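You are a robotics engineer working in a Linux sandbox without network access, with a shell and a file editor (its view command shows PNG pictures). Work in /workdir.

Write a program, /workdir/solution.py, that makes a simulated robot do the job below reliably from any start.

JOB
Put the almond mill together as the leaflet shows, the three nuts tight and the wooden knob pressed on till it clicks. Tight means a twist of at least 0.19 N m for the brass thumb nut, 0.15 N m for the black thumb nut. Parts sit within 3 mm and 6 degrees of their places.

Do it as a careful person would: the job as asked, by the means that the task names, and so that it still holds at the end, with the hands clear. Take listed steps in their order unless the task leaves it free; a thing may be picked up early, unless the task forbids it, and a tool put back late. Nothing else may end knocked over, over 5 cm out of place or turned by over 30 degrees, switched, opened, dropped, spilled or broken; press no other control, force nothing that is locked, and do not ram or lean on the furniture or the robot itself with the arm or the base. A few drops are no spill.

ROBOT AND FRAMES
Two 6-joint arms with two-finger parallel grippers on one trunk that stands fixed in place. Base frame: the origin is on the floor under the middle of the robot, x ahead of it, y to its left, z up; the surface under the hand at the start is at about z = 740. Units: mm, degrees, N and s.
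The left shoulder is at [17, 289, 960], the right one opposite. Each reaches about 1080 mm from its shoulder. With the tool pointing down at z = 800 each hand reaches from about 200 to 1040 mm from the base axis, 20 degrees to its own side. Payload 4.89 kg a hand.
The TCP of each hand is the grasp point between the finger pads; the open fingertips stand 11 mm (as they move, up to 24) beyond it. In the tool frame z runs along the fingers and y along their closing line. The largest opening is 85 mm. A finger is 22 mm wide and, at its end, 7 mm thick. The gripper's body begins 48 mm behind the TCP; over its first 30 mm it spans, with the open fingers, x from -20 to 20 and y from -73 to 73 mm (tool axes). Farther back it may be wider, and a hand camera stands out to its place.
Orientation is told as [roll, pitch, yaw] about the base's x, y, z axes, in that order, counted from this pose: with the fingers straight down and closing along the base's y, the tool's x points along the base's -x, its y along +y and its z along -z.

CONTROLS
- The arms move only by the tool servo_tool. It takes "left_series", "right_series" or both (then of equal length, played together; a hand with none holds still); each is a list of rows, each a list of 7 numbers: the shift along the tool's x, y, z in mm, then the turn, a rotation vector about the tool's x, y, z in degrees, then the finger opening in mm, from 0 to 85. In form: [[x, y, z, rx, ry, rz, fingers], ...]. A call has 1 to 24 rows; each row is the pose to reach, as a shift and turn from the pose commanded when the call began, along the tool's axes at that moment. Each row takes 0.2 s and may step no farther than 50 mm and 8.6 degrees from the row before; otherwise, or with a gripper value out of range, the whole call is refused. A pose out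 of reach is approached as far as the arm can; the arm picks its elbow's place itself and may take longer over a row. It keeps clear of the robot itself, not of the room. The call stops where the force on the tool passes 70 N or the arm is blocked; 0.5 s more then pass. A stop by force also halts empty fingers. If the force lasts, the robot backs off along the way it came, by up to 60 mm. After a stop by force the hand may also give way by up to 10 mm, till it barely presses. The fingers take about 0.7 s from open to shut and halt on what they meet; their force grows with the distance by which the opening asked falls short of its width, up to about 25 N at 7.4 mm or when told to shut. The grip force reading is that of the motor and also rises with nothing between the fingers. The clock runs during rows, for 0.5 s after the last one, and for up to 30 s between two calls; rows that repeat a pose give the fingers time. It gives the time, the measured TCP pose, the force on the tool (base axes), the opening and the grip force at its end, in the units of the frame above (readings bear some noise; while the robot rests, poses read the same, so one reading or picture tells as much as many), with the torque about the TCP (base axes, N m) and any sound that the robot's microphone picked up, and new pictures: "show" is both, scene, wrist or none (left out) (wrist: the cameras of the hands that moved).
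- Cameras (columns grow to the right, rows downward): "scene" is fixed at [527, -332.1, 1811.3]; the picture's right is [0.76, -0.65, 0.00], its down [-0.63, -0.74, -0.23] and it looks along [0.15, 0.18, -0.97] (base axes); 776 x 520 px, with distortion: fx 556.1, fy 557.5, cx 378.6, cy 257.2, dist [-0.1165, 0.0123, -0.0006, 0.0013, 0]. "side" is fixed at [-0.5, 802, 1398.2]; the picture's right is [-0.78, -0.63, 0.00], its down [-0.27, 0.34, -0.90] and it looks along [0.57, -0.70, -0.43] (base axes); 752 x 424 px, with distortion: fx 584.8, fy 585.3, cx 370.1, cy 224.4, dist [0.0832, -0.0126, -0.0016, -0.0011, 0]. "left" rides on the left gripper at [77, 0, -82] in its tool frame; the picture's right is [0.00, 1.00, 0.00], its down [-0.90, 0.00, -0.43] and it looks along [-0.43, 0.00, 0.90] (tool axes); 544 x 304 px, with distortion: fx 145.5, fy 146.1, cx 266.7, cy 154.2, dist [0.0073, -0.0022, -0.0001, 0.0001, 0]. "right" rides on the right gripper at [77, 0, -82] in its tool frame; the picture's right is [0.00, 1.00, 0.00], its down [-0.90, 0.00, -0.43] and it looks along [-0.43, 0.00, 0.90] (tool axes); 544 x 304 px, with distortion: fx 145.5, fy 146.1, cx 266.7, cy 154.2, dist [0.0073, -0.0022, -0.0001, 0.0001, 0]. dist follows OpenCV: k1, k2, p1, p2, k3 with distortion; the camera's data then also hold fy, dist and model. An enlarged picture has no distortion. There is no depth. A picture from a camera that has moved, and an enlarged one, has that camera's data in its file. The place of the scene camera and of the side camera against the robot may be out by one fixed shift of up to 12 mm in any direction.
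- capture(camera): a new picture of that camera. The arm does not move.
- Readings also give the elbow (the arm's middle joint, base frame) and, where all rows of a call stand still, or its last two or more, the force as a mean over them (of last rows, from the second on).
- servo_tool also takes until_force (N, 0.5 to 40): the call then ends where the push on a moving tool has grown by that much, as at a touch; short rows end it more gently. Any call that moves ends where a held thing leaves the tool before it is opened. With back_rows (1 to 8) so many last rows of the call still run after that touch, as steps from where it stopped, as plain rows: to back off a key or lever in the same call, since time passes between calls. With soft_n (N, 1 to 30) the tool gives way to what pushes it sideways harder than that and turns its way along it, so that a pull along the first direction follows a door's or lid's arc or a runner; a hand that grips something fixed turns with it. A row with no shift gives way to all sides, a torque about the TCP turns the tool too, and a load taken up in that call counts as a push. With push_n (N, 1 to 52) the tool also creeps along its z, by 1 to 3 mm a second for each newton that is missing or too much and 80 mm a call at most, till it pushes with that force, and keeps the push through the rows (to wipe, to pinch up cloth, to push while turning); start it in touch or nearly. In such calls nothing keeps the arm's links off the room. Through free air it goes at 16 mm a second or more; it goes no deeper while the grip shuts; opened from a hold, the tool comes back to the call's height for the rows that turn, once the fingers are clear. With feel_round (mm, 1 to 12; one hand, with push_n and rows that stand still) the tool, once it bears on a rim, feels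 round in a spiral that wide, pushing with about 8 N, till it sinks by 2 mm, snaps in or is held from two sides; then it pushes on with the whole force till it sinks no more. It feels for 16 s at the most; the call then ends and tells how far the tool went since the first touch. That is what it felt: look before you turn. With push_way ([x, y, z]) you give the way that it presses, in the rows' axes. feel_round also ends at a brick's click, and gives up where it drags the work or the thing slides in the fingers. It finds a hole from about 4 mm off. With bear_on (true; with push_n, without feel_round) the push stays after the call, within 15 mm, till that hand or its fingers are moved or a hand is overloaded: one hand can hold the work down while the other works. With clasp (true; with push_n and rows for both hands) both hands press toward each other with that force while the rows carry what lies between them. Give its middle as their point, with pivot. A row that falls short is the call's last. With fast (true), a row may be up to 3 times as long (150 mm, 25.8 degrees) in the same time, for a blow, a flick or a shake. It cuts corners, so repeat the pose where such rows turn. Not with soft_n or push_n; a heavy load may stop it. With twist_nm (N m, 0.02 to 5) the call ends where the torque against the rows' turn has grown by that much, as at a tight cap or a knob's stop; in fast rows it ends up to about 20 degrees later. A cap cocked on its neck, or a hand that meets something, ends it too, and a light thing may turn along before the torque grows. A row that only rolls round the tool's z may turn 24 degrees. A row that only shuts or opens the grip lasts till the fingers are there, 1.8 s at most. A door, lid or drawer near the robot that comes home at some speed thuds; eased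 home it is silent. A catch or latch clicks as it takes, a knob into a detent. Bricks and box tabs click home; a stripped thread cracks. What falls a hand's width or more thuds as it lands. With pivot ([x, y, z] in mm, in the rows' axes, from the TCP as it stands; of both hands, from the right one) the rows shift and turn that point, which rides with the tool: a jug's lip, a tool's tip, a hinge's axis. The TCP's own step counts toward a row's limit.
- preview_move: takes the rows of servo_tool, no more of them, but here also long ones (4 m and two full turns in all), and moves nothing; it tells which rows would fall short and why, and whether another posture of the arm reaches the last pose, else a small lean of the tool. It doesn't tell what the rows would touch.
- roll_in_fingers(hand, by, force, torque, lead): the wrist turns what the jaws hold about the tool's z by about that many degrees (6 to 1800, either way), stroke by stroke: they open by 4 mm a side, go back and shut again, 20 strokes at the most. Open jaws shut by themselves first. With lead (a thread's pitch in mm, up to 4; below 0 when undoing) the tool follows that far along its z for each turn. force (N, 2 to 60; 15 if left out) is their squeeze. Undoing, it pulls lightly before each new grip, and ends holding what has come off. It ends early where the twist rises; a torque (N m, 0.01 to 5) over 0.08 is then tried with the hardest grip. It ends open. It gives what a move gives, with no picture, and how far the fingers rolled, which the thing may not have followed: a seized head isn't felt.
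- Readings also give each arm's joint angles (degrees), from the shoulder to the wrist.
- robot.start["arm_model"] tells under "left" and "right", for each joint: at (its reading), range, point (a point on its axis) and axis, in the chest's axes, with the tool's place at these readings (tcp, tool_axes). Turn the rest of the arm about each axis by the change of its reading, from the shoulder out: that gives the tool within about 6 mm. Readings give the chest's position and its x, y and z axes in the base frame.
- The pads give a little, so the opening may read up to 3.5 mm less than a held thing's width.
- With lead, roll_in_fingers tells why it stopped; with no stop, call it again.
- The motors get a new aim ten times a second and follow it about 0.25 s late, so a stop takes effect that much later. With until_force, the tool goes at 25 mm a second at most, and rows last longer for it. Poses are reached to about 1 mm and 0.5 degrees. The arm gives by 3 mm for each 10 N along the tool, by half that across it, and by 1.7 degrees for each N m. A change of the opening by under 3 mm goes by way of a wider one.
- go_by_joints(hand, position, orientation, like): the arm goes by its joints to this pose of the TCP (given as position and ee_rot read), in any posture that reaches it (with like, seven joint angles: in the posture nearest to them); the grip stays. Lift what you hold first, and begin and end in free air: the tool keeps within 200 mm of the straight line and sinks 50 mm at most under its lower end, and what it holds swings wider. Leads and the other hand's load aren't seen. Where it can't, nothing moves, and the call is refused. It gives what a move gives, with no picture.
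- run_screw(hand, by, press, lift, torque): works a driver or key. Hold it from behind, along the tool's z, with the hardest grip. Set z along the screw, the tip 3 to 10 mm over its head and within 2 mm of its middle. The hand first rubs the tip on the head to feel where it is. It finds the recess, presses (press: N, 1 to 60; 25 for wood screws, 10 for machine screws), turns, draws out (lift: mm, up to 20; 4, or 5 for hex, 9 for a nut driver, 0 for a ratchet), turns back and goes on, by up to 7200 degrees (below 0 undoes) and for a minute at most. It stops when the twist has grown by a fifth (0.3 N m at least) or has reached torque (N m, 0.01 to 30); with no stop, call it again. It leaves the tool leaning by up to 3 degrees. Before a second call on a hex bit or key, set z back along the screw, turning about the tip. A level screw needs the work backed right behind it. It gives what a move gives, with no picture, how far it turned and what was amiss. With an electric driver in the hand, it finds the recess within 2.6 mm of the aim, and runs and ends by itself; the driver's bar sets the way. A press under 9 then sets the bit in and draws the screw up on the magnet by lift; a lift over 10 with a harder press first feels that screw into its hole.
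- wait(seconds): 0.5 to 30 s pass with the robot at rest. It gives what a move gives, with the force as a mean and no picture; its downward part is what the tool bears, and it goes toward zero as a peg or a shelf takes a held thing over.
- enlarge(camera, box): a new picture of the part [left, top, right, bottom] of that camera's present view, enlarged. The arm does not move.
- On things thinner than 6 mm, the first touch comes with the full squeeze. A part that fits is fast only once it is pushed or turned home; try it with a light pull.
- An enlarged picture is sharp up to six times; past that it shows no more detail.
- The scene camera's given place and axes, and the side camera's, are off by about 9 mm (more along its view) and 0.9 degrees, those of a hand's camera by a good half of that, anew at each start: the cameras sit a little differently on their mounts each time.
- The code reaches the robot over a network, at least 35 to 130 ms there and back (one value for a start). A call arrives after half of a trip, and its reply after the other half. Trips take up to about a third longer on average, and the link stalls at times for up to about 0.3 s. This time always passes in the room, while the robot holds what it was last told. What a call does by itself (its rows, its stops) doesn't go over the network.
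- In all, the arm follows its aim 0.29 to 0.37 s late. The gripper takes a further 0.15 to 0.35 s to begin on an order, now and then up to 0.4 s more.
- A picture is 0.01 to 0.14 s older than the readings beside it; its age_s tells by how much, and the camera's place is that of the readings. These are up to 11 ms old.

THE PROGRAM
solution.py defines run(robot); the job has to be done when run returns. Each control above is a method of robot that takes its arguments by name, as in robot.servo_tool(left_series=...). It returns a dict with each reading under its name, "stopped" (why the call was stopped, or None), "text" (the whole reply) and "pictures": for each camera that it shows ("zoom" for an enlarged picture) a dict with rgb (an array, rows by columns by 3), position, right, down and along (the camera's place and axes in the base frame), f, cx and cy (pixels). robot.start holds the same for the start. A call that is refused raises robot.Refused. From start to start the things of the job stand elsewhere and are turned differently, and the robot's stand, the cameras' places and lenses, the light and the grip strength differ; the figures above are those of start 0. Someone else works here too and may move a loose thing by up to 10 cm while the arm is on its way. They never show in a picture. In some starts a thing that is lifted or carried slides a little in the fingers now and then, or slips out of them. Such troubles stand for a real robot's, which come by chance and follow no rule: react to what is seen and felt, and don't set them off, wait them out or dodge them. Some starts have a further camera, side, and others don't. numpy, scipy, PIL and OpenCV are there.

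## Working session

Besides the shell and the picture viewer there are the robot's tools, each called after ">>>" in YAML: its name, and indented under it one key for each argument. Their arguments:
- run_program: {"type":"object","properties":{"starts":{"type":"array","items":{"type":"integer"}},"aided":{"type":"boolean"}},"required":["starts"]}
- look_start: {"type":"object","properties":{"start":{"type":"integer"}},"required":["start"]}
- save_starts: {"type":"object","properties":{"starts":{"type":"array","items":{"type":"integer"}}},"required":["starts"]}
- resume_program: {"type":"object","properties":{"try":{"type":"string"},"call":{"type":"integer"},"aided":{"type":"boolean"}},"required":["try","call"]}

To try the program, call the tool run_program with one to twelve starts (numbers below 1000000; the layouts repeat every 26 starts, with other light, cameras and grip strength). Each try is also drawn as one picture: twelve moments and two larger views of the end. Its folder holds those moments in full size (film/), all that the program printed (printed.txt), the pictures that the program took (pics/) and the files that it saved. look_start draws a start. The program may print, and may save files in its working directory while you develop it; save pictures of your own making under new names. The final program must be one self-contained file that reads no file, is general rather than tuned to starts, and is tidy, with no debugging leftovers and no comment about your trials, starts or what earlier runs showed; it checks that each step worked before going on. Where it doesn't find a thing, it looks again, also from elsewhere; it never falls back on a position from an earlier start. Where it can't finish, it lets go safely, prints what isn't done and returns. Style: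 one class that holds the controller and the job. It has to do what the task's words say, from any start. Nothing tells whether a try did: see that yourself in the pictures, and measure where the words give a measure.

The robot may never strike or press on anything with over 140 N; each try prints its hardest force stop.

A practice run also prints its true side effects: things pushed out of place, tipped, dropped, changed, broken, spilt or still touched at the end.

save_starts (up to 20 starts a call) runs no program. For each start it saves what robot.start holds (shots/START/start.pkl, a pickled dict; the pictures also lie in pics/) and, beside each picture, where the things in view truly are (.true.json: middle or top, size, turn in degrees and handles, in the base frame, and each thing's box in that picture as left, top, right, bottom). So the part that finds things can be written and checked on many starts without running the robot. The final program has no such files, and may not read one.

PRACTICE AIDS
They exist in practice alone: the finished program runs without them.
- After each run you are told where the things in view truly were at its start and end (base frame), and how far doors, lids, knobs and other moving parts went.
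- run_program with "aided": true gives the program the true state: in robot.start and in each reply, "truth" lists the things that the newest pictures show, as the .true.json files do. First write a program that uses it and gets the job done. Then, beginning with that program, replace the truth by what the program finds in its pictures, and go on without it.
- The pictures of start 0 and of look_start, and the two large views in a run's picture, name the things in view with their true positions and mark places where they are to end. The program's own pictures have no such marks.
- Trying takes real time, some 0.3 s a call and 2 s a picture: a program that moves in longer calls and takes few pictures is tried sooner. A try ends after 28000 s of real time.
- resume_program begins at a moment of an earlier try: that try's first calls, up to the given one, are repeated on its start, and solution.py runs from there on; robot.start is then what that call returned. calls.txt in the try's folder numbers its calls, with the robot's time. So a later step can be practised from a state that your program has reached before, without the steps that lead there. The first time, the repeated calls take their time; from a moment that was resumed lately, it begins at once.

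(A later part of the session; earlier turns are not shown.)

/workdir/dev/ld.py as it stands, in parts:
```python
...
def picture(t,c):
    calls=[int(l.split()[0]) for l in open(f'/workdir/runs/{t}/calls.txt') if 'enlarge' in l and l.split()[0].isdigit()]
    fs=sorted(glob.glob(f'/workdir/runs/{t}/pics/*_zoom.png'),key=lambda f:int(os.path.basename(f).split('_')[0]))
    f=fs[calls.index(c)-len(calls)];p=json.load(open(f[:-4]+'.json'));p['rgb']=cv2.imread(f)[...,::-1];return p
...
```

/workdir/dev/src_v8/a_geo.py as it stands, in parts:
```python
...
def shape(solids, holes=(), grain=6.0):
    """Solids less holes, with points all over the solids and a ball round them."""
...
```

View /workdir/runs/035_start24/film.png

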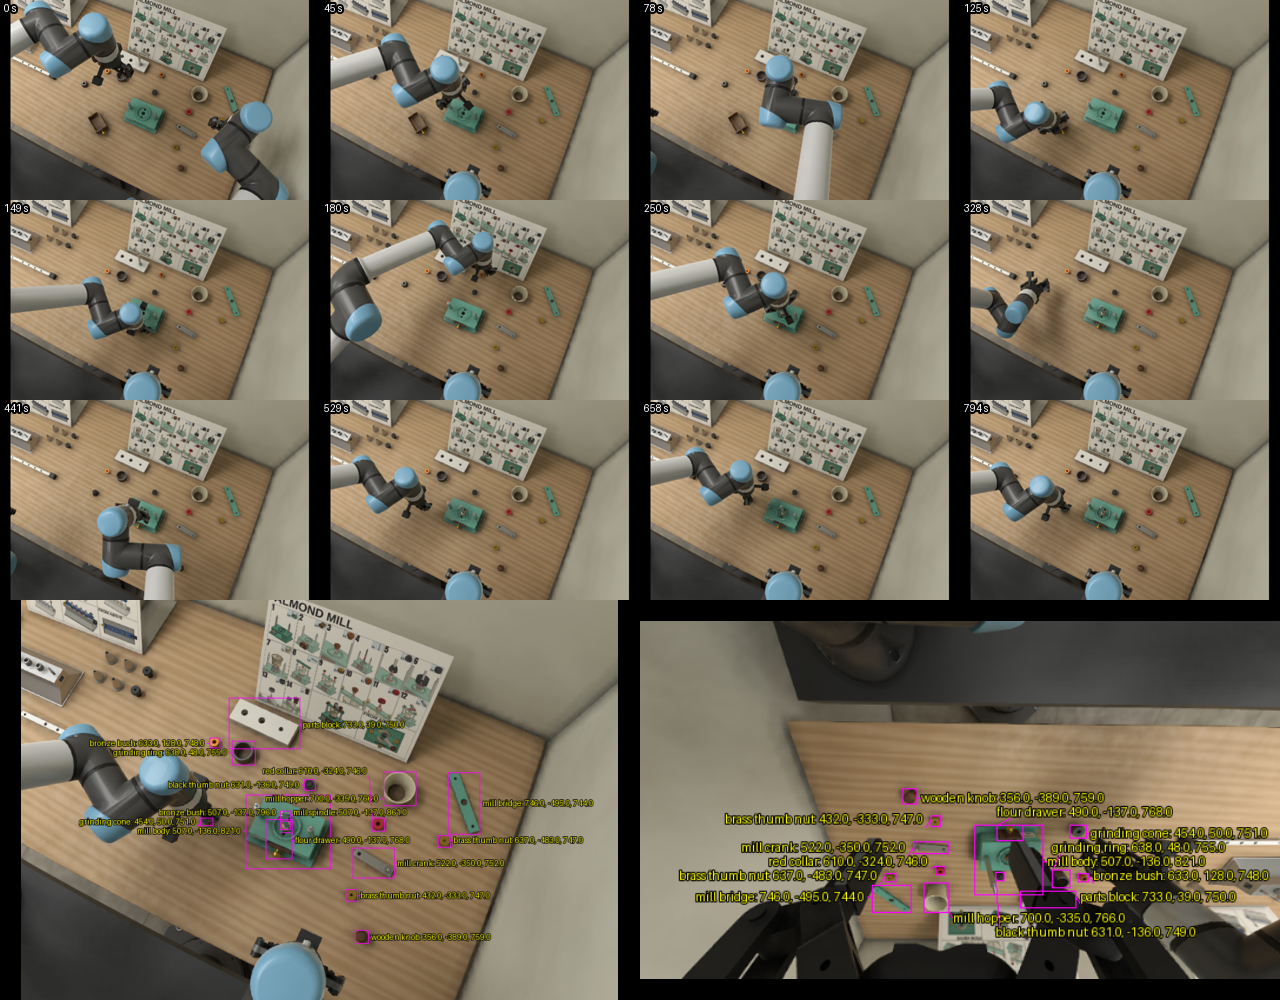

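```bash
cd /workdir/dev; R=../runs/035_start24/fit; python3 m.py 3 $R/118_1.jpg $R/118_3.jpg $R/121_2.jpg $R/136_6.jpg $R/136_14.jpg $R/149_17.jpg; cat src/b_parts.py; sed -n '/^161 /,$p' ../runs/035_start24/log.txt | grep -v '^  fit' | grep -v enlarge | cut -c1-190 | head -70
```

```text
# ---------------------------------------------------------------- the mill's parts

POST = 62.0
CRANK_PIN = 76.3
CRANK_BEARING, ROOMY_BEARING = -35.0, -128.0
CRANK_DROOP = 13.0
DRAWER_SEAT = pose((0, -45.3, 6), 90)
DRAWER_KNOB = 17.8
KNOB_AXIS = pose((0, 0, 20.8), pitch=-90)
BODY_AND_LANE = box(-85, 85, -170, 60, 0, 60)
KNOB_ON_CRANK = shift(CRANK_PIN, 0, 7.4)
BLOCK_HOLES = (-50, 0, 50)


def part(name, solids, holes, tints, width, band, floor, rests=(0, 90, 180), turns=None, grip_x=None, step=1.5):
    """A kind of part, standing on its origin.

    The pads take it where it is `width` wide, between the heights in `band`, and keep above `floor`:
    across its y at grip_x, else across its axis. It can lie tipped about its y by the angles in `rests`,
    and a long one can lean from there. `turns` is the turn that leaves it unchanged, None if any does.
    """
    def on_ground(angles):
        return [raised(pose(pitch=a), -apply(pose(pitch=a), form.skin)[:, 2].min()) for a in angles]

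    form = shape(solids, holes, grain=4 * step)
    leanings = [rest + lean for rest in rests for lean in (18, -18, 36, -36, 54, -54) if form.radius > 50]
    return Rec(name=name, form=form, step=step, creases=creases(form, step), tints=np.array(tints), width=width,
               band=band, floor=floor, rests=on_ground(rests), leanings=on_ground(leanings), turns=turns, grip_x=grip_x)


# Colours, as tints against the bench's wood.
GREEN, RED, BROWN, CREAM = (-0.56, 0.12, 0.0), (0.85, 0.22, -0.9), (0.18, -0.08, -0.87), (-0.07, 0.03, -0.15)
WHITE, STEEL, BLACK, IRON = (-0.15, 0.21, 0.42), (-0.15, 0.18, -0.1), (-0.16, 0.23, -0.8), (-0.04, 0.08, -0.85)
BRASS, BRONZE, BOXWOOD = (0.06, -0.67, -0.25), (0.28, -0.4, -0.2), (0.07, -0.05, -0.55)
RED_GLINT = (0.55, 0.22, -0.5)
BRASS_GLINTS, BRONZE_GLINTS = [(-0.05, -0.45, 0.3), (-0.14, -0.15, 0.45)], [(0.1, -0.25, 0.3), (-0.1, 0.0, 0.4)]

BODY = part(
    "mill body",
    [box(-85, 85, -60, 60, 0, 6), box(-73.2, -28.8, -45.3, 48.2, 6, 44.5), box(28.8, 73.2, -45.3, 48.2, 6, 44.5),
     box(-28.8, 28.8, 42, 48.2, 6, 44.5), box(-75, 75, -45.1, 51.1, 44.5, 55.5), cylinder(32, 55.5, 61),
     *(cylinder(6.4, 55.5, 144, x) for x in (-POST, POST)),
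     *(lathe((2.9, 144), (2.9, 162), (2, 163), at=shift(x)) for x in (-POST, POST))],
    [lathe((26.6, 55.5), (26.6, 59.5), (27.2, 61), (27.2, 80)), cylinder(8.05, 44, 55.5),
     *(cylinder(4.25, 44, 55.5, y=y) for y in (-17.5, 17.5))],
    [GREEN], width=64, band=(57, 61), floor=56.7, rests=[0], turns=360, step=3)
DRAWER = part(
    "flour drawer",
    [box(0, 83.3, -27.8, 27.8, 0, 33.3), box(-4.9, 0, -29.5, 29.5, 0, 40),
     lathe((4, 4.9), (4, 16), at=KNOB_AXIS), lathe((8.9, 16), (8.9, 23), (6.5, 26), at=KNOB_AXIS)],
    [box(3, 81, -25.4, 25.4, 3, 33.3)],
    [BOXWOOD, BROWN], width=55.6, band=(10, 32), floor=9, rests=(0, 90, 175.4), turns=360, grip_x=14.5, step=2.5)
BUSH = part("bronze bush", [cylinder(7.4, 0, 8), cylinder(11.8, 8, 17)], [lathe((6, 0), (5.3, 1), (5.3, 17))],
            [BRONZE, *BRONZE_GLINTS], width=23.6, band=(9, 17), floor=10.5, rests=(0, 90, 61.2, 180))
SPINDLE = part(
    "mill spindle",
    [lathe((4, 0), (5, 1.5), (5, 15)), cylinder(9, 15, 19.2), square(5.04, 19.2, 37.3), cylinder(4.95, 37.3, 123.2),
     square(3.45, 123.2, 130.3), cylinder(2.7, 130.3, 143)], [],
    [STEEL, WHITE, IRON], width=9.9, band=(92, 122), floor=85, rests=[92.9], turns=90)
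CONE = part("grinding cone", [lathe((15.7, 0), (15.7, 10.5), (10.6, 22))], [square(5.6, 0, 22)],
            [IRON, STEEL], width=32, band=(0, 10), floor=1.5, rests=(0, 112.2, 90, 180), turns=90)
RING = part("grinding ring", [cylinder(26.05, 0, 30)], [lathe((19.1, 0), (21.5, 30))],
            [IRON, STEEL], width=52.1, band=(14, 30), floor=12, step=2)
HOPPER = part("mill hopper", [lathe((29.8, 0), (29.8, 28), (38.3, 53))],
              [cylinder(26.7, 0, 8), lathe((22.1, 8), (35.7, 53))],
              [CREAM], width=76.6, band=(50, 53), floor=38, rests=(0, 81, 180), step=2.5)
BRIDGE = part("mill bridge", [box(-76, 76, -13, 13, 0, 8)],
              [cylinder(8.25, 0, 8), *(cylinder(3.7, 0, 8, x) for x in (-POST, POST))],
              [GREEN], width=26, band=(0, 8), floor=1.5, rests=[0], turns=180, grip_x=0, step=2.5)
BRASS_NUT = part("brass thumb nut", [cylinder(7.5, 0, 3.8), cylinder(12.55, 3.8, 14)], [cylinder(3.25, 0, 14)],
                 [BRASS, *BRASS_GLINTS], width=25.8, band=(4, 14), floor=4)
COLLAR = part("red collar", [cylinder(14.05, 0, 12)], [cylinder(5.3, 0, 12)],
              [RED, RED_GLINT], width=28.4, band=(0, 12), floor=2, rests=(0, 90))
CRANK = part("mill crank", [box(-11.9, 88.2, -11, 11, 0, 7.4), cylinder(4, 7.4, 24, CRANK_PIN)], [square(3.95, 0, 7.4)],
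             [STEEL, WHITE], width=22, band=(0, 7.4), floor=1.5, rests=(0, 190.7), turns=360, grip_x=8, step=2)
BLACK_NUT = part("black thumb nut", [cylinder(7.9, 0, 4.8), cylinder(12.4, 4.8, 16), lathe((9, 16), (5.8, 19))],
                 [cylinder(2.9, 0, 13)], [BLACK], width=25.6, band=(5, 16), floor=4.5, rests=(0, 90, 46.8, 180))
KNOB = part("wooden knob", [lathe((11.45, 0), (11.45, 17), (14.5, 24), (14.5, 32.8), (8.5, 39))],
            [cylinder(4.2, 0, 17)], [BROWN], width=29, band=(24, 33), floor=15, rests=(0, 82.8, 134, 180))
BLOCK = part("parts block", [box(-85, 85, -30, 30, 0, 20)], [cylinder(6, 5, 20, x) for x in BLOCK_HOLES],
             [WHITE], width=60, band=(0, 20), floor=2, rests=[0], turns=180, grip_x=0, step=3)
LEAFLET = part("leaflet", [box(0, 1, -213, 213, 0, 305, pose(pitch=30))], [],
               [WHITE], width=0, band=None, floor=0, rests=[0], turns=360, step=6)
TOPS = [(BODY, 55.5), (BLOCK, 20.0)]
KIT = [BODY, BLOCK, DRAWER, BUSH, BUSH, SPINDLE, CONE, RING, HOPPER, BRIDGE, BRASS_NUT, BRASS_NUT, COLLAR, CRANK,
       BLACK_NUT, KNOB]

# ---------------------------------------------------------------- the robot

SIDES = {"left": 1, "right": -1}
DOWN = np.diag([-1.0, 1.0, -1.0, 1.0])
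CAMERA_MOUNT = shift(77, 0, -82) @ pose(pitch=-25.44) @ spin(90)
UPPER_ARM, FOREARM, WRIST_SIDE, WRIST_AHEAD, WRIST_TO_TCP = 425.0, 392.0, 134.0, 100.0, 242.0
FULL_OPENING = 85.0


def pointing(xyz, yaw, tilt=0.0):
    """A tool pose whose fingers lean from straight down toward the heading yaw."""
    return pose(xyz, yaw, -tilt) @ DOWN


def finger_tip(opening):
    """How far the fingertips stand beyond the TCP."""
    return np.sqrt(57.5 ** 2 - (opening / 2 - 5.1) ** 2) - 32.7


@lru_cache(maxsize=None)
def gripper(opening):
    """The hand's shape in the tool frame."""
    def link(y0, z0, y1, z1, half_width, side):
        at = side @ pose((0, y0, z0), roll=bearing((y1 - y0, z1 - z0)))
        return box(-half_width, half_width, 0, np.hypot(y1 - y0, z1 - z0), -7, 7, at)

    tip, y = finger_tip(opening), opening / 2
    solids = [box(-20, 20, -42, 42, -100, -48), cylinder(38, -200, -98), box(-57, -33, -15, 15, -125, -85),
              box(64, 101, -15, 15, -119, -85), box(38, 70, -10, 10, -125, -105)]
    for side in (spin(0), spin(180)):
        solids += [box(-11, 11, y, y + 7.5, tip - 37.5, tip, side), box(-8, 8, y + 7.5, y + 13, tip - 38, tip - 6, side),
                   box(-15, 15, y + 3, y + 31, tip - 57, tip - 38, side),
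                   link(13, -58, y + 9, tip - 45, 19, side), link(59, -90, y + 24, tip - 50, 12, side)]
    return shape(solids, grain=8.0)


def arm_posture(side, base, tools):
    """For a stack of tool poses: balls that cover the arm, room left in its joints, and its last joint's turn."""
    z = tools[:, :3, 2]
    wrist = tools[:, :3, 3] - WRIST_TO_TCP * z
    w = wrist - base
    radius = length(w[:, :2])
    heading = np.arctan2(w[:, 1], w[:, 0]) + side * np.arcsin(np.minimum(WRIST_SIDE / radius, 1))
    ahead = np.c_[np.cos(heading), np.sin(heading), 0 * heading]
    left = np.c_[-np.sin(heading), np.cos(heading), 0 * heading]
    u = unit(np.cross(z, left))
    bend = wrist - WRIST_AHEAD * u
    out, up = ((bend - base) * ahead).sum(1), (bend - base)[:, 2]
    stretch = np.hypot(out, up)
    lift = np.arctan2(up, out) + np.arccos(np.clip(
        (UPPER_ARM ** 2 + stretch ** 2 - FOREARM ** 2) / (2 * UPPER_ARM * stretch), -1, 1))
    elbow = base + UPPER_ARM * (np.cos(lift)[:, None] * ahead + np.sin(lift)[:, None] * [0, 0, 1])
    inward = -side * WRIST_SIDE * left
    links = [(base + inward, elbow + inward, 6, 58), (elbow + inward, elbow, 3, 62), (elbow, bend - inward, 8, 47),
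             (bend - inward, bend, 4, 52), (bend, wrist, 3, 48), (wrist - 15 * z, wrist + 30 * z, 2, 45)]
    balls = np.stack([a + k * (b - a) for a, b, n, _ in links for k in np.linspace(0, 1, n)], 1)
    radii = np.concatenate([np.full(n, float(r)) for _, _, n, r in links])
    roll = np.degrees(np.arctan2(-(u * tools[:, :3, 1]).sum(1), -(u * tools[:, :3, 0]).sum(1)))
    reach = (UPPER_ARM + FOREARM - 10 - stretch) / 4
    room = np.array([reach, (stretch - 190) / 4, (radius - 190) / 4,
                     (170 - abs(roll)) / 3, 60 * (0.96 - abs((z * left).sum(1)))]).min(1)
    return Rec(balls=balls, radii=radii, room=room, reach=reach, heading=np.degrees(heading), roll=roll)


161 t441 cone/stack/left_on_mill/look_over/travel   R [473.7, -137.9, 977.0] [-0.2, -19.8, 1.6] F[0.0, 1.6, -0.2] T[-0.01, -0.02, 0.02] w40.3  
  left on mill grinding cone [-1.42  1.16 -0.01 -0.82  0.02 29.88] 0.44 164 1.108267716535433
164 t450 cone/stack/lower_onto/bring/loose/search_for/travel   R [598.4, -220.1, 1098.7] [0.2, -0.1, -0.4] F[-0.5, -0.3, 0.7] T[0.01, 0.01, -0.02] w85.3  
174 t459 ck/lower_onto/bring/fetch/free_up/set_aside/take/park/travel   R [269.8, -291.6, 1060.4] [0.3, -0.1, 0.1] F[-0.9, -0.4, 0.1] T[-0.01, -0.02, 0.02] w85.3  
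175 t463 e/stack/lower_onto/bring/fetch/free_up/set_aside/take/travel   L [515.5, 109.1, 827.5] [-0.3, -30.3, 110.4] F[0.7, 0.6, -0.2] T[0.0, -0.05, 0.0] w43.9  
177 t477 e/stack/lower_onto/bring/fetch/free_up/set_aside/take/travel   L [506.8, 127.0, 827.8] [-0.1, 7.3, 61.5] F[0.7, -0.4, 0.5] T[0.01, 0.02, -0.01] w43.9  
179 t484 stack/lower_onto/bring/fetch/free_up/set_aside/take/close_on   L [506.0, 126.0, 803.4] [0.0, 7.2, 61.6] F[0.1, -0.4, 0.6] T[-0.02, 0.0, 0.01] w43.9  
180 t486 lower_onto/bring/fetch/free_up/set_aside/take/close_on/touch  {'until_force': 8} L [508.4, 127.0, 776.1] [0.0, 7.2, 61.6] F[-0.6, 0.3, 0.3] T[-0.01, 0.03, 0.04] w43.9  
181 t487 onto/bring/fetch/free_up/set_aside/take/close_on/set_fingers   L [508.4, 127.0, 776.1] [0.0, 7.3, 61.6] F[0.6, 0.0, 0.0] T[-0.02, 0.0, 0.02] w32.0  
182 t489 one/stack/lower_onto/bring/fetch/free_up/set_aside/take/lift   L [508.9, 127.5, 811.6] [0.0, 7.2, 61.6] F[0.7, -0.3, -0.8] T[-0.01, -0.01, -0.01] w32.0  
  hold grinding cone [-0.2   0.04 -0.02  0.08 -0.04 -0.02] 0.52 [-0.68  0.07  0.5   0.12 -0.08 -0.03] 0.55 
  hold grinding cone [-0.06  0.05 -0.01  0.11 -0.01 -0.03] 0.54 [-2.08  0.02  2.06 -0.03 -0.08  0.01] 0.54 
  hold grinding cone [-1.16  0.04  1.19  0.1  -0.01 -0.03] 0.55 [-1.1  -0.01  1.04 -0.11  0.07  0.03] 0.54 
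  hold grinding cone [-12.64  -0.01   4.27  -0.04  30.05   0.02] 0.44 [-10.33   0.02   2.09   0.09  26.28  -0.04] 0.45 
  hold grinding cone [-15.29  -0.01   7.33  -0.01  49.99   0.01] 0.34 [-15.17  -0.01   7.1    0.01  46.12  -0.  ] 0.38 
  hold grinding cone [-5.81 -0.03  6.01 -0.1   0.02  0.03] 0.37 [-1.05  0.03  0.99  0.02  0.04 -0.01] 0.55 
185 t494 ack/lower_onto/bring/fetch/free_up/set_aside/put_down/travel   L [504.5, 72.4, 820.7] [0.1, 7.7, 60.1] F[0.0, 0.9, -0.6] T[-0.04, 0.0, -0.03] w32.0  
  hold grinding cone [-0.04  0.02 -0.01  0.05 -0.01 -0.01] 0.54 [ 0.05  0.06  0.58  0.08 -1.74 -0.02] 0.57 
  hold grinding cone [ 0.12  0.    0.01 -0.03  0.03  0.01] 0.52 [-0.61  0.01  0.65 -0.07  0.32  0.02] 0.54 
  hold grinding cone [ 0.12  0.    0.01 -0.03  0.03  0.01] 0.52 [-0.61  0.01  0.65 -0.07  0.32  0.02] 0.54 
  hold grinding cone [-10.81   0.03   2.69   0.07  26.72  -0.04] 0.46 [-10.91   0.02   2.78   0.04  26.98  -0.02] 0.46 
  hold grinding cone [-5.16 -0.03  5.96 -0.1  -0.1   0.03] 0.39 [-1.17  0.02  1.77  0.04 -0.35 -0.01] 0.53 
  hold grinding cone [-14.23  -0.02   6.11  -0.04  49.98   0.03] 0.37 [-15.22  -0.     7.27   0.01  45.96  -0.  ] 0.39 
188 t500 tack/lower_onto/bring/fetch/free_up/set_aside/put_down/touch  {'until_force': 6} L [502.8, 72.3, 784.3] [0.3, 7.0, 60.2] F[-0.9, -0.4, -1.0] T[0.0, -0.01, 0.02] w32.0  
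189 t501 tack/lower_onto/bring/fetch/free_up/set_aside/put_down/touch  {'until_force': 4} L [504.0, 72.9, 776.1] [-0.1, 7.3, 60.1] F[-0.3, -0.7, -0.5] T[-0.03, 0.02, 0.01] w32.0 stopped in r
190 t503 to/bring/fetch/free_up/set_aside/put_down/let_go/set_fingers   L [504.0, 72.9, 776.1] [-0.1, 7.3, 59.6] F[0.1, 0.3, 0.3] T[-0.02, 0.0, -0.01] w38.8  
191 t504 ack/lower_onto/bring/fetch/free_up/set_aside/put_down/let_go   L [503.8, 72.9, 826.0] [-0.1, 7.3, 59.6] F[0.2, 0.5, -0.9] T[-0.02, 0.0, 0.01] w38.8  
192 t508 e/stack/lower_onto/bring/fetch/free_up/set_aside/take/travel   L [502.8, 72.4, 827.5] [-0.1, 7.3, 60.1] F[-0.4, -0.1, -0.2] T[-0.02, -0.01, 0.01] w44.0  
194 t518 stack/lower_onto/bring/fetch/free_up/set_aside/take/close_on   L [505.1, 71.5, 803.1] [0.3, 7.0, 60.2] F[0.4, 1.0, -0.1] T[0.01, -0.01, 0.0] w44.0  
195 t519 lower_onto/bring/fetch/free_up/set_aside/take/close_on/touch  {'until_force': 8} L [504.7, 71.8, 776.5] [0.0, 7.4, 59.6] F[0.1, 0.4, 0.2] T[0.01, 0.03, 0.0] w44.0  
196 t521 onto/bring/fetch/free_up/set_aside/take/close_on/set_fingers   L [504.6, 71.8, 776.6] [0.0, 7.4, 59.6] F[-0.7, 0.1, -0.9] T[0.04, 0.0, -0.02] w32.7  
197 t522 one/stack/lower_onto/bring/fetch/free_up/set_aside/take/lift   L [504.3, 71.9, 811.5] [0.0, 7.4, 59.6] F[-0.4, 0.5, -1.2] T[0.0, 0.02, -0.03] w32.7  
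  hold grinding cone [ 0.04  0.04 -0.    0.07  0.05 -0.02] 0.54 [-1.37  0.06  1.45  0.05  0.15 -0.02] 0.53 
  hold grinding cone [ 0.02  0.06 -0.    0.14  0.02 -0.04] 0.51 [-0.68  0.06  0.7   0.08 -0.11 -0.02] 0.51 
  hold grinding cone [ 0.02  0.06 -0.    0.14  0.02 -0.04] 0.51 [-0.68  0.06  0.7   0.08 -0.11 -0.02] 0.51 
  hold grinding cone [-11.41   0.02   1.87   0.06  30.03  -0.04] 0.37 [-10.41   0.02   1.73   0.04  25.91  -0.02] 0.45 
  hold grinding cone [-4.92 -0.03  5.97 -0.09 -0.05  0.02] 0.34 [ 0.17  0.09 -0.24  0.14  0.27 -0.04] 0.54 
  hold grinding cone [-16.58  -0.     8.5    0.    49.97  -0.  ] 0.34 [-14.91   0.01   6.11   0.02  42.1   -0.01] 0.4 
200 t529 ack/lower_onto/bring/fetch/free_up/set_aside/put_down/travel   L [451.9, 49.7, 821.4] [-0.1, 7.5, -0.1] F[-0.7, -0.3, -0.9] T[0.03, -0.05, 0.0] w32.7  
  hold grinding cone [-0.11  0.   -0.02 -0.01  0.01  0.  ] 0.51 [-0.74  0.05  0.58  0.04  0.11 -0.01] 0.54 
  hold grinding cone [-0.02  0.   -0.01 -0.03  0.02  0.01] 0.52 [-0.63  0.    0.55 -0.13  0.61  0.03] 0.51 
  hold grinding cone [-1.27  0.02  1.2   0.04 -0.02 -0.01] 0.48 [-0.47  0.01  0.38 -0.11  0.64  0.03] 0.51 
  hold grinding cone [-5.89  0.    6.01 -0.    0.05  0.  ] 0.38 [-0.38  0.02  0.31 -0.07  0.61  0.01] 0.51 
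  hold grinding cone [-11.42  -0.01   1.87  -0.04  30.04   0.02] 0.38 [-11.54   0.03   3.     0.04  26.32  -0.03] 0.44 
  hold grinding cone [-16.51  -0.     8.51   0.    49.98   0.  ] 0.34 [-15.61  -0.01   6.73   0.02  45.82  -0.01] 0.38 
203 t535 tack/lower_onto/bring/fetch/free_up/set_aside/put_down/touch  {'until_force': 6} L [451.7, 50.3, 784.7] [0.1, 7.1, 0.0] F[-0.3, -0.1, -0.9] T[-0.03, -0.02, 0.02] w32.7  
204 t536 tack/lower_onto/bring/fetch/free_up/set_aside/put_down/touch  {'until_force': 4} L [451.9, 50.3, 776.5] [0.1, 7.1, 0.0] F[-0.5, -0.1, 0.7] T[-0.01, -0.01, -0.02] w32.7 stopped in ro
205 t538 to/bring/fetch/free_up/set_aside/put_down/let_go/set_fingers   L [451.8, 50.3, 776.5] [0.1, 7.1, 0.0] F[-0.7, 0.1, 0.2] T[0.0, -0.01, -0.01] w38.3  
206 t539 ack/lower_onto/bring/fetch/free_up/set_aside/put_down/let_go   L [452.0, 50.1, 826.3] [0.2, 7.5, 0.1] F[0.7, -0.6, -0.2] T[0.01, 0.02, 0.02] w38.3  
207 t543 e/stack/lower_onto/bring/fetch/free_up/set_aside/take/travel   L [451.9, 50.2, 828.3] [0.0, 6.9, 0.0] F[0.3, 0.3, -0.4] T[-0.02, 0.0, 0.01] w44.2  
209 t552 stack/lower_onto/bring/fetch/free_up/set_aside/take/close_on   L [452.2, 52.5, 802.3] [-0.1, 7.5, -1.9] F[-0.1, -0.3, -0.3] T[-0.03, 0.02, 0.01] w44.2  
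210 t554 lower_onto/bring/fetch/free_up/set_aside/take/close_on/touch  {'until_force': 8} L [451.8, 53.5, 777.3] [0.1, 7.0, -1.8] F[-0.2, 0.0, 0.7] T[-0.02, 0.0, -0.02] w44.2  
211 t556 onto/bring/fetch/free_up/set_aside/take/close_on/set_fingers   L [451.8, 53.5, 777.1] [0.1, 7.0, -1.8] F[-0.4, 0.5, -0.3] T[-0.02, -0.02, -0.02] w31.2  
212 t558 one/stack/lower_onto/bring/fetch/free_up/set_aside/take/lift   L [451.0, 53.5, 812.0] [0.1, 7.0, -1.8] F[0.3, -0.1, -1.0] T[-0.01, 0.03, 0.01] w31.2  
  hold grinding cone [-0.51 -0.04 -0.05 -0.12 -0.08  0.03] 0.55 [-0.58  0.05  0.72  0.18 -1.96 -0.04] 0.6 
  hold grinding cone [-0.41  0.   -0.03  0.01 -0.08 -0.  ] 0.54 [-0.75 -0.02 -0.03 -0.05  0.56  0.01] 0.57 
  hold grinding cone [-2.8   0.01  2.36  0.01 -0.12 -0.  ] 0.55 [-1.   -0.02  0.26 -0.06  0.45  0.02] 0.59 
  hold grinding cone [-13.77   0.02   4.27   0.05  30.05  -0.03] 0.42 [-13.48  -0.01   4.15  -0.01  28.05   0.01] 0.46 
  hold grinding cone [-6.19 -0.01  5.97 -0.01 -0.1   0.  ] 0.41 [-1.07 -0.03  0.35 -0.1   0.45  0.03] 0.57 
  hold grinding cone [-16.4   -0.03   7.32  -0.08  50.     0.06] 0.3 [-18.02   0.02   8.92   0.    48.59  -0.01] 0.35 
215 t566 ack/lower_onto/bring/fetch/free_up/set_aside/put_down/travel   L [506.9, 52.9, 821.9] [-0.1, 7.1, -119.9] F[0.2, 0.3, -0.6] T[0.04, -0.01, 0.01] w31.2  
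  hold grinding cone [-0.07  0.   -0.01  0.01  0.   -0.  ] 0.57 [ 0.03  0.06  0.73  0.23 -2.03 -0.06] 0.57 
  hold grinding cone [ 0.1  -0.02  0.01 -0.05  0.02  0.01] 0.49 [-0.81 -0.05  0.85 -0.1  -0.03  0.03] 0.52 
  hold grinding cone [-1.16 -0.05  1.21 -0.12  0.01  0.03] 0.52 [-0.55 -0.04  0.59 -0.08  0.07  0.02] 0.55 
  hold grinding cone [-12.5    0.03   3.09   0.08  30.06  -0.05] 0.44 [-12.31   0.     3.06   0.01  29.75  -0.01] 0.46 
  hold grinding cone [-15.36  -0.04   6.13  -0.09  50.     0.08] 0.27 [-17.61  -0.03   8.64  -0.07  49.77   0.06] 0.36 
  hold grinding cone [-16.75  -0.04   7.3   -0.08  49.97   0.07] 0.34 [-16.54  -0.01   7.52   0.    47.98  -0.  ] 0.39 
218 t571 tack/lower_onto/bring/fetch/free_up/set_aside/put_down/touch  {'until_force': 6} L [506.9, 52.4, 785.4] [-0.1, 7.1, -119.8] F[-0.2, 0.4, -0.5] T[-0.02, 0.01, 0.02] w31.2  
219 t573 tack/lower_onto/bring/fetch/free_up/set_aside/put_down/touch  {'until_force': 4} L [506.8, 53.6, 777.0] [-0.1, 7.0, -120.3] F[0.1, 0.2, 0.2] T[-0.03, -0.03, -0.02] w31.2 stopped in 
220 t575 to/bring/fetch/free_up/set_aside/put_down/let_go/set_fingers   L [506.8, 53.6, 777.0] [-0.1, 7.0, -120.3] F[0.2, -0.4, -0.4] T[-0.01, -0.03, -0.02] w38.6  
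```

View /workdir/dev/a.png

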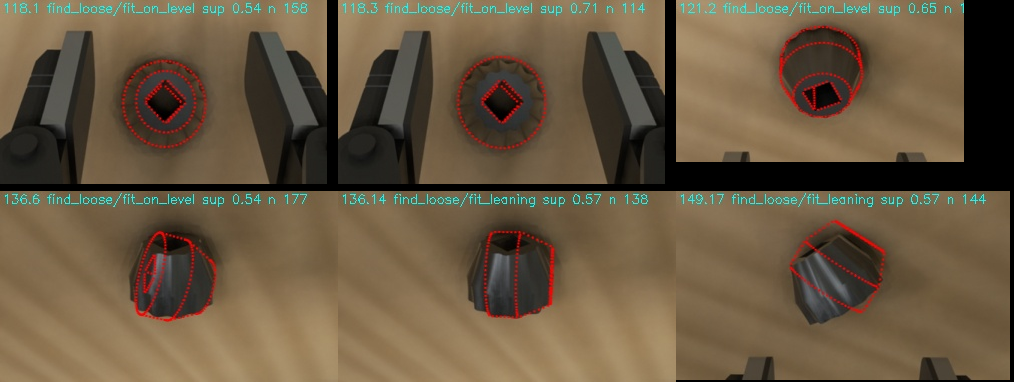

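```bash
cd /workdir/dev; cat src/c_vision.py; sed -n '/^def lathe/,$p' src/a_geo.py; cat > /tmp/c.py <<'E'
exec(open('/workdir/dev/ld.py').read())
ims=[]
for c in (118,121,136,149,128,130):
    p=picture('035_start24',c); im=p['rgb'][...,::-1]; h,w=im.shape[:2]; print(h,w,p['f'])
    k=min(h,w); im=im[:, (w-k)//2:(w+k)//2]; im=cv2.resize(np.clip(255*(im/255.)**.6,0,255).astype(np.uint8),(420,420),interpolation=cv2.INTER_CUBIC); ims.append(im)
cv2.imwrite('/workdir/dev/a.png',np.vstack([np.hstack(ims[:3]),np.hstack(ims[3:])]))
E
python3 /tmp/c.py
```

```text
# ---------------------------------------------------------------- pictures

RAY = np.cumsum(np.linspace(0.4, 6, 100))[:, None]


def make_view(picture, camera=None):
    """A picture with its camera's pose, its tones for edge finding and its field of edge directions."""
    if camera is None:
        camera = shift(*picture["position"])
        camera[:3, :3] = Rotation.from_matrix(np.c_[picture["right"], picture["down"], picture["along"]]).as_matrix()
    rgb = np.asarray(picture["rgb"], np.float32)
    tone = cv2.GaussianBlur(16 * np.sqrt(rgb + 12), (0, 0), 0.8)
    dx, dy = (cv2.Sobel(tone, -1, *order, scale=0.25) for order in ((1, 0), (0, 1)))
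    energy = (dx * dx + dy * dy).sum(-1) + 1e-6
    field = np.dstack([(dx * dx - dy * dy).sum(-1), 2 * (dx * dy).sum(-1)])
    field /= (np.sqrt(energy) * (np.sqrt(energy) + 15))[..., None]
    return Rec(rgb=rgb, tone=tone, field=field, camera=camera, f=float(picture["f"]), covers=[],
               centre=np.array([picture["cx"], picture["cy"]], float), size=np.array(rgb.shape[1::-1]))


def shrunk(picture, k):
    return dict(picture, rgb=cv2.resize(np.asarray(picture["rgb"], np.float32), None, fx=k, fy=k, interpolation=cv2.INTER_AREA),
                f=k * picture["f"], cx=k * (picture["cx"] + 0.5) - 0.5, cy=k * (picture["cy"] + 0.5) - 0.5)


def project(view, points):
    """Pixels of points that are given in the camera's frame."""
    return view.f * points[..., :2] / np.maximum(points[..., 2:], 1.0) + view.centre


def sample(image, pixels, border=cv2.BORDER_REPLICATE):
    flat = pixels.reshape(pixels.shape[0], -1, 2).astype(np.float32)
    got = cv2.remap(image, flat, None, cv2.INTER_LINEAR, borderMode=border)
    return got.reshape(pixels.shape[:-1] + image.shape[2:])


def hidden(view, points, covers):
    """Which points lie behind one of the covers, each a (shape, pose, margin)."""
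    way = view.camera[:3, 3] - points
    rays = points + np.minimum(RAY, length(way) - 40)[..., None] * unit(way)
    behind = np.zeros(len(points), bool)
    for form, at, margin in covers:
        near = ~behind & (length(np.cross(apply(at, form.middle) - points, unit(way))) < form.radius + margin)
        if near.any():
            behind[near] = inside(form, apply(inv(at), rays[:, near]), margin).any(0)
    return behind


def edges_seen(view, kind, at, covers=()):
    """The samples of a part's edges that should show in the picture when it stands at this pose."""
    eye = apply(inv(at), view.camera[:3, 3])
    p, t, out = (np.vstack(v) for v in zip(kind.creases, *flanks(kind.form, eye, kind.step)))
    keep = ~hidden(view, apply(at, p + 0.2 * out), [(kind.form, at, 0.0), *view.covers, *covers])
    keep &= length(np.cross(t, unit(eye - p))) > 0.25
    edges = Rec(points=p[keep], tangents=t[keep])
    pixels = edge_pixels(view, edges, at)[0]
    keep = np.all((pixels > 2) & (pixels < view.size - 3), axis=1)
    return Rec(points=edges.points[keep], tangents=edges.tangents[keep])


def edge_pixels(view, edges, at):
    """Pixels and directions of the edge samples, for one pose or a stack of them."""
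    seen_at = inv(view.camera) @ at
    pixels = project(view, apply(seen_at, edges.points))
    return pixels, unit(project(view, apply(seen_at, edges.points + 0.1 * edges.tangents)) - pixels)


def scores(view, edges, poses, shifts, step):
    """How well the edges lie on the picture's, for each pose and each of the shifts (step mm apart)."""
    if len(edges.points) < 10:
        return np.zeros((len(poses), len(shifts)))
    middle = apply(poses[0], edges.points.mean(0))
    eye = inv(view.camera)
    blur = 0.5 * step * view.f / max(apply(eye, middle)[2], 30)
    field = cv2.GaussianBlur(view.field, (0, 0), max(blur, 0.5)) * max(1.0, blur / 2) ** 0.5
    few = slice(None, None, len(edges.points) // 300 + 1)
    edges = Rec(points=edges.points[few], tangents=edges.tangents[few])
    rows = []
    for at in poses:
        tx, ty = edge_pixels(view, edges, at)[1].T
        pixels = project(view, apply(eye @ at, edges.points) + (shifts @ eye[:3, :3].T)[:, None])
        got = sample(field, pixels, cv2.BORDER_CONSTANT)
        rows.append((got[..., 0] @ (ty * ty - tx * tx) - got[..., 1] @ (2 * tx * ty)) / len(tx))
    return np.array(rows)


def search(view, edges, poses, shifts, step):
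    """The best of the shifted poses, with its score."""
    score = scores(view, edges, poses, shifts, step)
    row, column = divmod(score.argmax(), len(shifts))
    return shift(*shifts[column]) @ poses[row], score.max()


def nearest_edges(view, pixels, along, reach):
    """For each sample, the offset along its normal of the likeliest edge within reach pixels, and its weight."""
    offsets = span(reach + 2, 0.5)
    line = pixels[:, None] + offsets[:, None] * (along[:, ::-1] * [-1, 1])[:, None]
    tone = sum(sample(view.tone, line + k * along[:, None]) for k in (-1.5, 0, 1.5)) / 3
    c = length(tone[:, 4:] - tone[:, :-4])
    before, here, after, offsets = c[:, :-2], c[:, 1:-1], c[:, 2:], offsets[3:-3]
    peak = (here >= before) & (here > after) & (here > 3.5)
    best = np.arange(len(c)), (peak * here / (here + 25) * np.exp(-1.4 * (offsets / reach) ** 2)).argmax(1)
    fine = 0.25 * (before - after)[best] / np.minimum((before - 2 * here + after)[best], -1e-6)
    return offsets[best[1]] + np.clip(fine, -0.5, 0.5), (peak * here / (here + 12))[best]


def refine(view, edges, placed, sigma, reaches=(3, 2.5, 2, 2)):
    """Fits x, known to be zero within sigma, so that the edges at the pose placed(x) meet the picture's."""
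    sigma = np.maximum(np.array(sigma, float), 1e-3)
    x = np.zeros(len(sigma))
    if len(edges.points) < 10:
        return Rec(x=x, pose=placed(x), support=0.0, count=0)
    for reach in reaches:
        pixels, along = edge_pixels(view, edges, placed(x))
        offset, weight = nearest_edges(view, pixels, along, reach)
        moved = edge_pixels(view, edges, np.array([placed(x + 0.01 * d) for d in np.eye(len(x))]))[0] - pixels
        slopes = (moved * along[:, ::-1] * [-1, 1]).sum(-1).T / 0.01
        step = np.zeros(len(x))
        for _ in range(8):
            w = 0.25 * weight / (1 + ((offset - slopes @ step) / (0.3 * reach)) ** 2) ** 2
            step = np.linalg.solve(slopes.T @ (w[:, None] * slopes) + np.diag(sigma ** -2),
                                   slopes.T @ (w * offset) - x / sigma ** 2)
        x = x + step
    met = (weight > 0.3) & (abs(offset - slopes @ step) < 1.3)
    return Rec(x=x, pose=placed(x), support=met.mean(), count=len(met))


def match(view, edges, poses, shifts, step, moved, sigma):
    """Refines the few best of the shifted poses, as moved(pose, x) allows, and returns the fit with most support."""
    marks = np.vstack([edges.points[::len(edges.points) // 12 + 1], np.zeros(3)])
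    starts = []
    for best in np.argsort(-scores(view, edges, poses, shifts, step), axis=None)[:300]:
        row, column = divmod(best, len(shifts))
        at = shift(*shifts[column]) @ poses[row]
        if len(starts) < 6 and all(length(apply(at - other, marks)).max() > 2 * step for other in starts):
            starts.append(at)
    return max((refine(view, edges, partial(moved, at), sigma) for at in starts), key=lambda fit: fit.support)


def on_plane(at, x):
    return nudged(at, [*x[:3], 0, 0, x[3]])


def in_space(at, x):
    return at @ twist(x)


def level_shifts(reach, step):
    return lattice(span(reach, step), span(reach, step), [0])


def lathe(*profile, at=shift()):
    """A solid of revolution about z from (radius, height) pairs."""
    r, z = np.array(profile, float).T
    return Rec(r=r, z=z, lo=np.array([-r.max(), -r.max(), z[0]]), hi=np.array([r.max(), r.max(), z[-1]]), at=at)


def cylinder(radius, z0, z1, x=0.0, y=0.0):
    return lathe((radius, z0), (radius, z1), at=shift(x, y))


def box(x0, x1, y0, y1, z0, z1, at=shift()):
    return Rec(r=None, lo=np.array([x0, y0, z0], float), hi=np.array([x1, y1, z1], float), at=at)


def square(half, z0, z1):
    return box(-half, half, -half, half, z0, z1)


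def gap(solid, points):
    """A lower bound of the points' distances from the solid, below zero inside it."""
    x, y, z = np.moveaxis((points - solid.at[:3, 3]) @ solid.at[:3, :3], -1, 0)
    ends = np.maximum(solid.lo[2] - z, z - solid.hi[2])
    if solid.r is not None:
        return np.maximum(ends, np.sqrt(x * x + y * y) - np.interp(z, solid.z, solid.r))
    sides = np.maximum(np.maximum(solid.lo[0] - x, x - solid.hi[0]), np.maximum(solid.lo[1] - y, y - solid.hi[1]))
    return np.maximum(ends, sides)


def inside(form, points, grow=0.0):
    hit = np.all((points > form.lo - grow) & (points < form.hi + grow), axis=-1)
    near = points[hit]
    filled = np.any([gap(solid, near) < grow for solid in form.solids], axis=0)
    for hole in form.holes:
        filled &= gap(hole, near) > -grow
    hit[hit] = filled
    return hit


def skin(solid, step):
    """Points that cover the solid's surface."""
    counts = np.clip(np.ceil((solid.hi - solid.lo) / step).astype(int) + 1, 2, 16)
    u = lattice(*(np.linspace(-1, 1, n) for n in counts))
    u = u[abs(u).max(1) > 0.999]
    p = (solid.lo + solid.hi + u * (solid.hi - solid.lo)) / 2
    if solid.r is not None:
        p[:, :2] = unit(u[:, :2]) * (abs(u[:, :2]).max(1) * np.interp(p[:, 2], solid.z, solid.r))[:, None]
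    return apply(solid.at, p)


def shape(solids, holes=(), grain=6.0):
    """Solids less holes, with points all over the solids and a ball round them."""
    skins = [skin(solid, grain) for solid in solids]
    points = np.vstack(skins)
    lo, hi = points.min(0), points.max(0)
    return Rec(solids=list(solids), holes=list(holes), skins=skins, skin=points, lo=lo - 0.5, hi=hi + 0.5,
               middle=(lo + hi) / 2, radius=length(points - (lo + hi) / 2).max())


def rims(solid, step):
    """Points and tangents along the circles of a lathe or the twelve edges of a box."""
    runs = []
    if solid.r is None:
        for a in range(3):
            n = int(np.clip((solid.hi[a] - solid.lo[a]) / step, 5, 40))
            axes = [(solid.lo[k], solid.hi[k]) for k in range(3)]
            axes[a] = np.linspace(solid.lo[a], solid.hi[a], n + 2)[1:-1]
            runs.append((lattice(*axes), np.tile(np.eye(3)[a], (4 * n, 1))))
    else:
        for r, z in zip(solid.r, solid.z):
            a = np.linspace(0, 2 * np.pi, int(np.clip(2 * np.pi * r / step, 20, 72)), endpoint=False)
            runs.append((np.c_[r * np.cos(a), r * np.sin(a), z + 0 * a], np.c_[-np.sin(a), np.cos(a), 0 * a]))
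    return [(apply(solid.at, p), t @ solid.at[:3, :3].T) for p, t in runs]


def creases(form, step):
    """Points, tangents and outward directions along the sharp edges of the shape's surface."""
    p, t = (np.vstack(v) for v in zip(*(run for s in form.solids + form.holes for run in rims(s, step))))
    u = unit(np.cross(t, np.where(abs(t[:, 2:]) > 0.9, [1, 0, 0], [0, 0, 1])))
    a = (np.arange(24)[:, None, None] + 0.5) * np.pi / 12
    ways = np.cos(a) * u + np.sin(a) * np.cross(t, u)
    free = ~inside(form, p + 0.3 * ways)
    share = free.mean(0)
    keep = (share > 0.1) & (share < 0.9) & (abs(share - 0.5) > 0.06)
    return p[keep], t[keep], unit((ways * free[..., None]).sum(0))[keep]


def flanks(form, eye, step):
    """Points, tangents and outward directions along the lathes' sides as seen from eye."""
    for solid in (s for s in form.solids if s.r is not None):
        e, axes = apply(inv(solid.at), eye), solid.at[:3, :3]
        for r0, r1, z0, z1 in zip(solid.r, solid.r[1:], solid.z, solid.z[1:]):
            slope = (r1 - r0) / (z1 - z0)
            cosine = (r0 + slope * (e[2] - z0)) / max(length(e[:2]), 1e-6)
            if abs(cosine) > 0.95 or z1 - z0 < 2:
                continue
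            n = int(np.clip((z1 - z0) / step, 2, 30))
            k = (np.arange(n)[:, None] + 0.5) / n
            for a in np.arctan2(e[1], e[0]) + np.array([-1, 1]) * np.arccos(cosine):
                d = np.array([np.cos(a), np.sin(a), 0])
                along = (r1 - r0) * d + [0, 0, z1 - z0]
                yield (apply(solid.at, r0 * d + [0, 0, z0] + k * along), np.tile(axes @ unit(along), (n, 1)),
                       np.tile(axes @ unit(d - [0, 0, slope]), (n, 1)))


307 544 777.7
307 544 829.3
307 544 695.6
307 544 716.6
307 544 777.0
307 544 775.8
```

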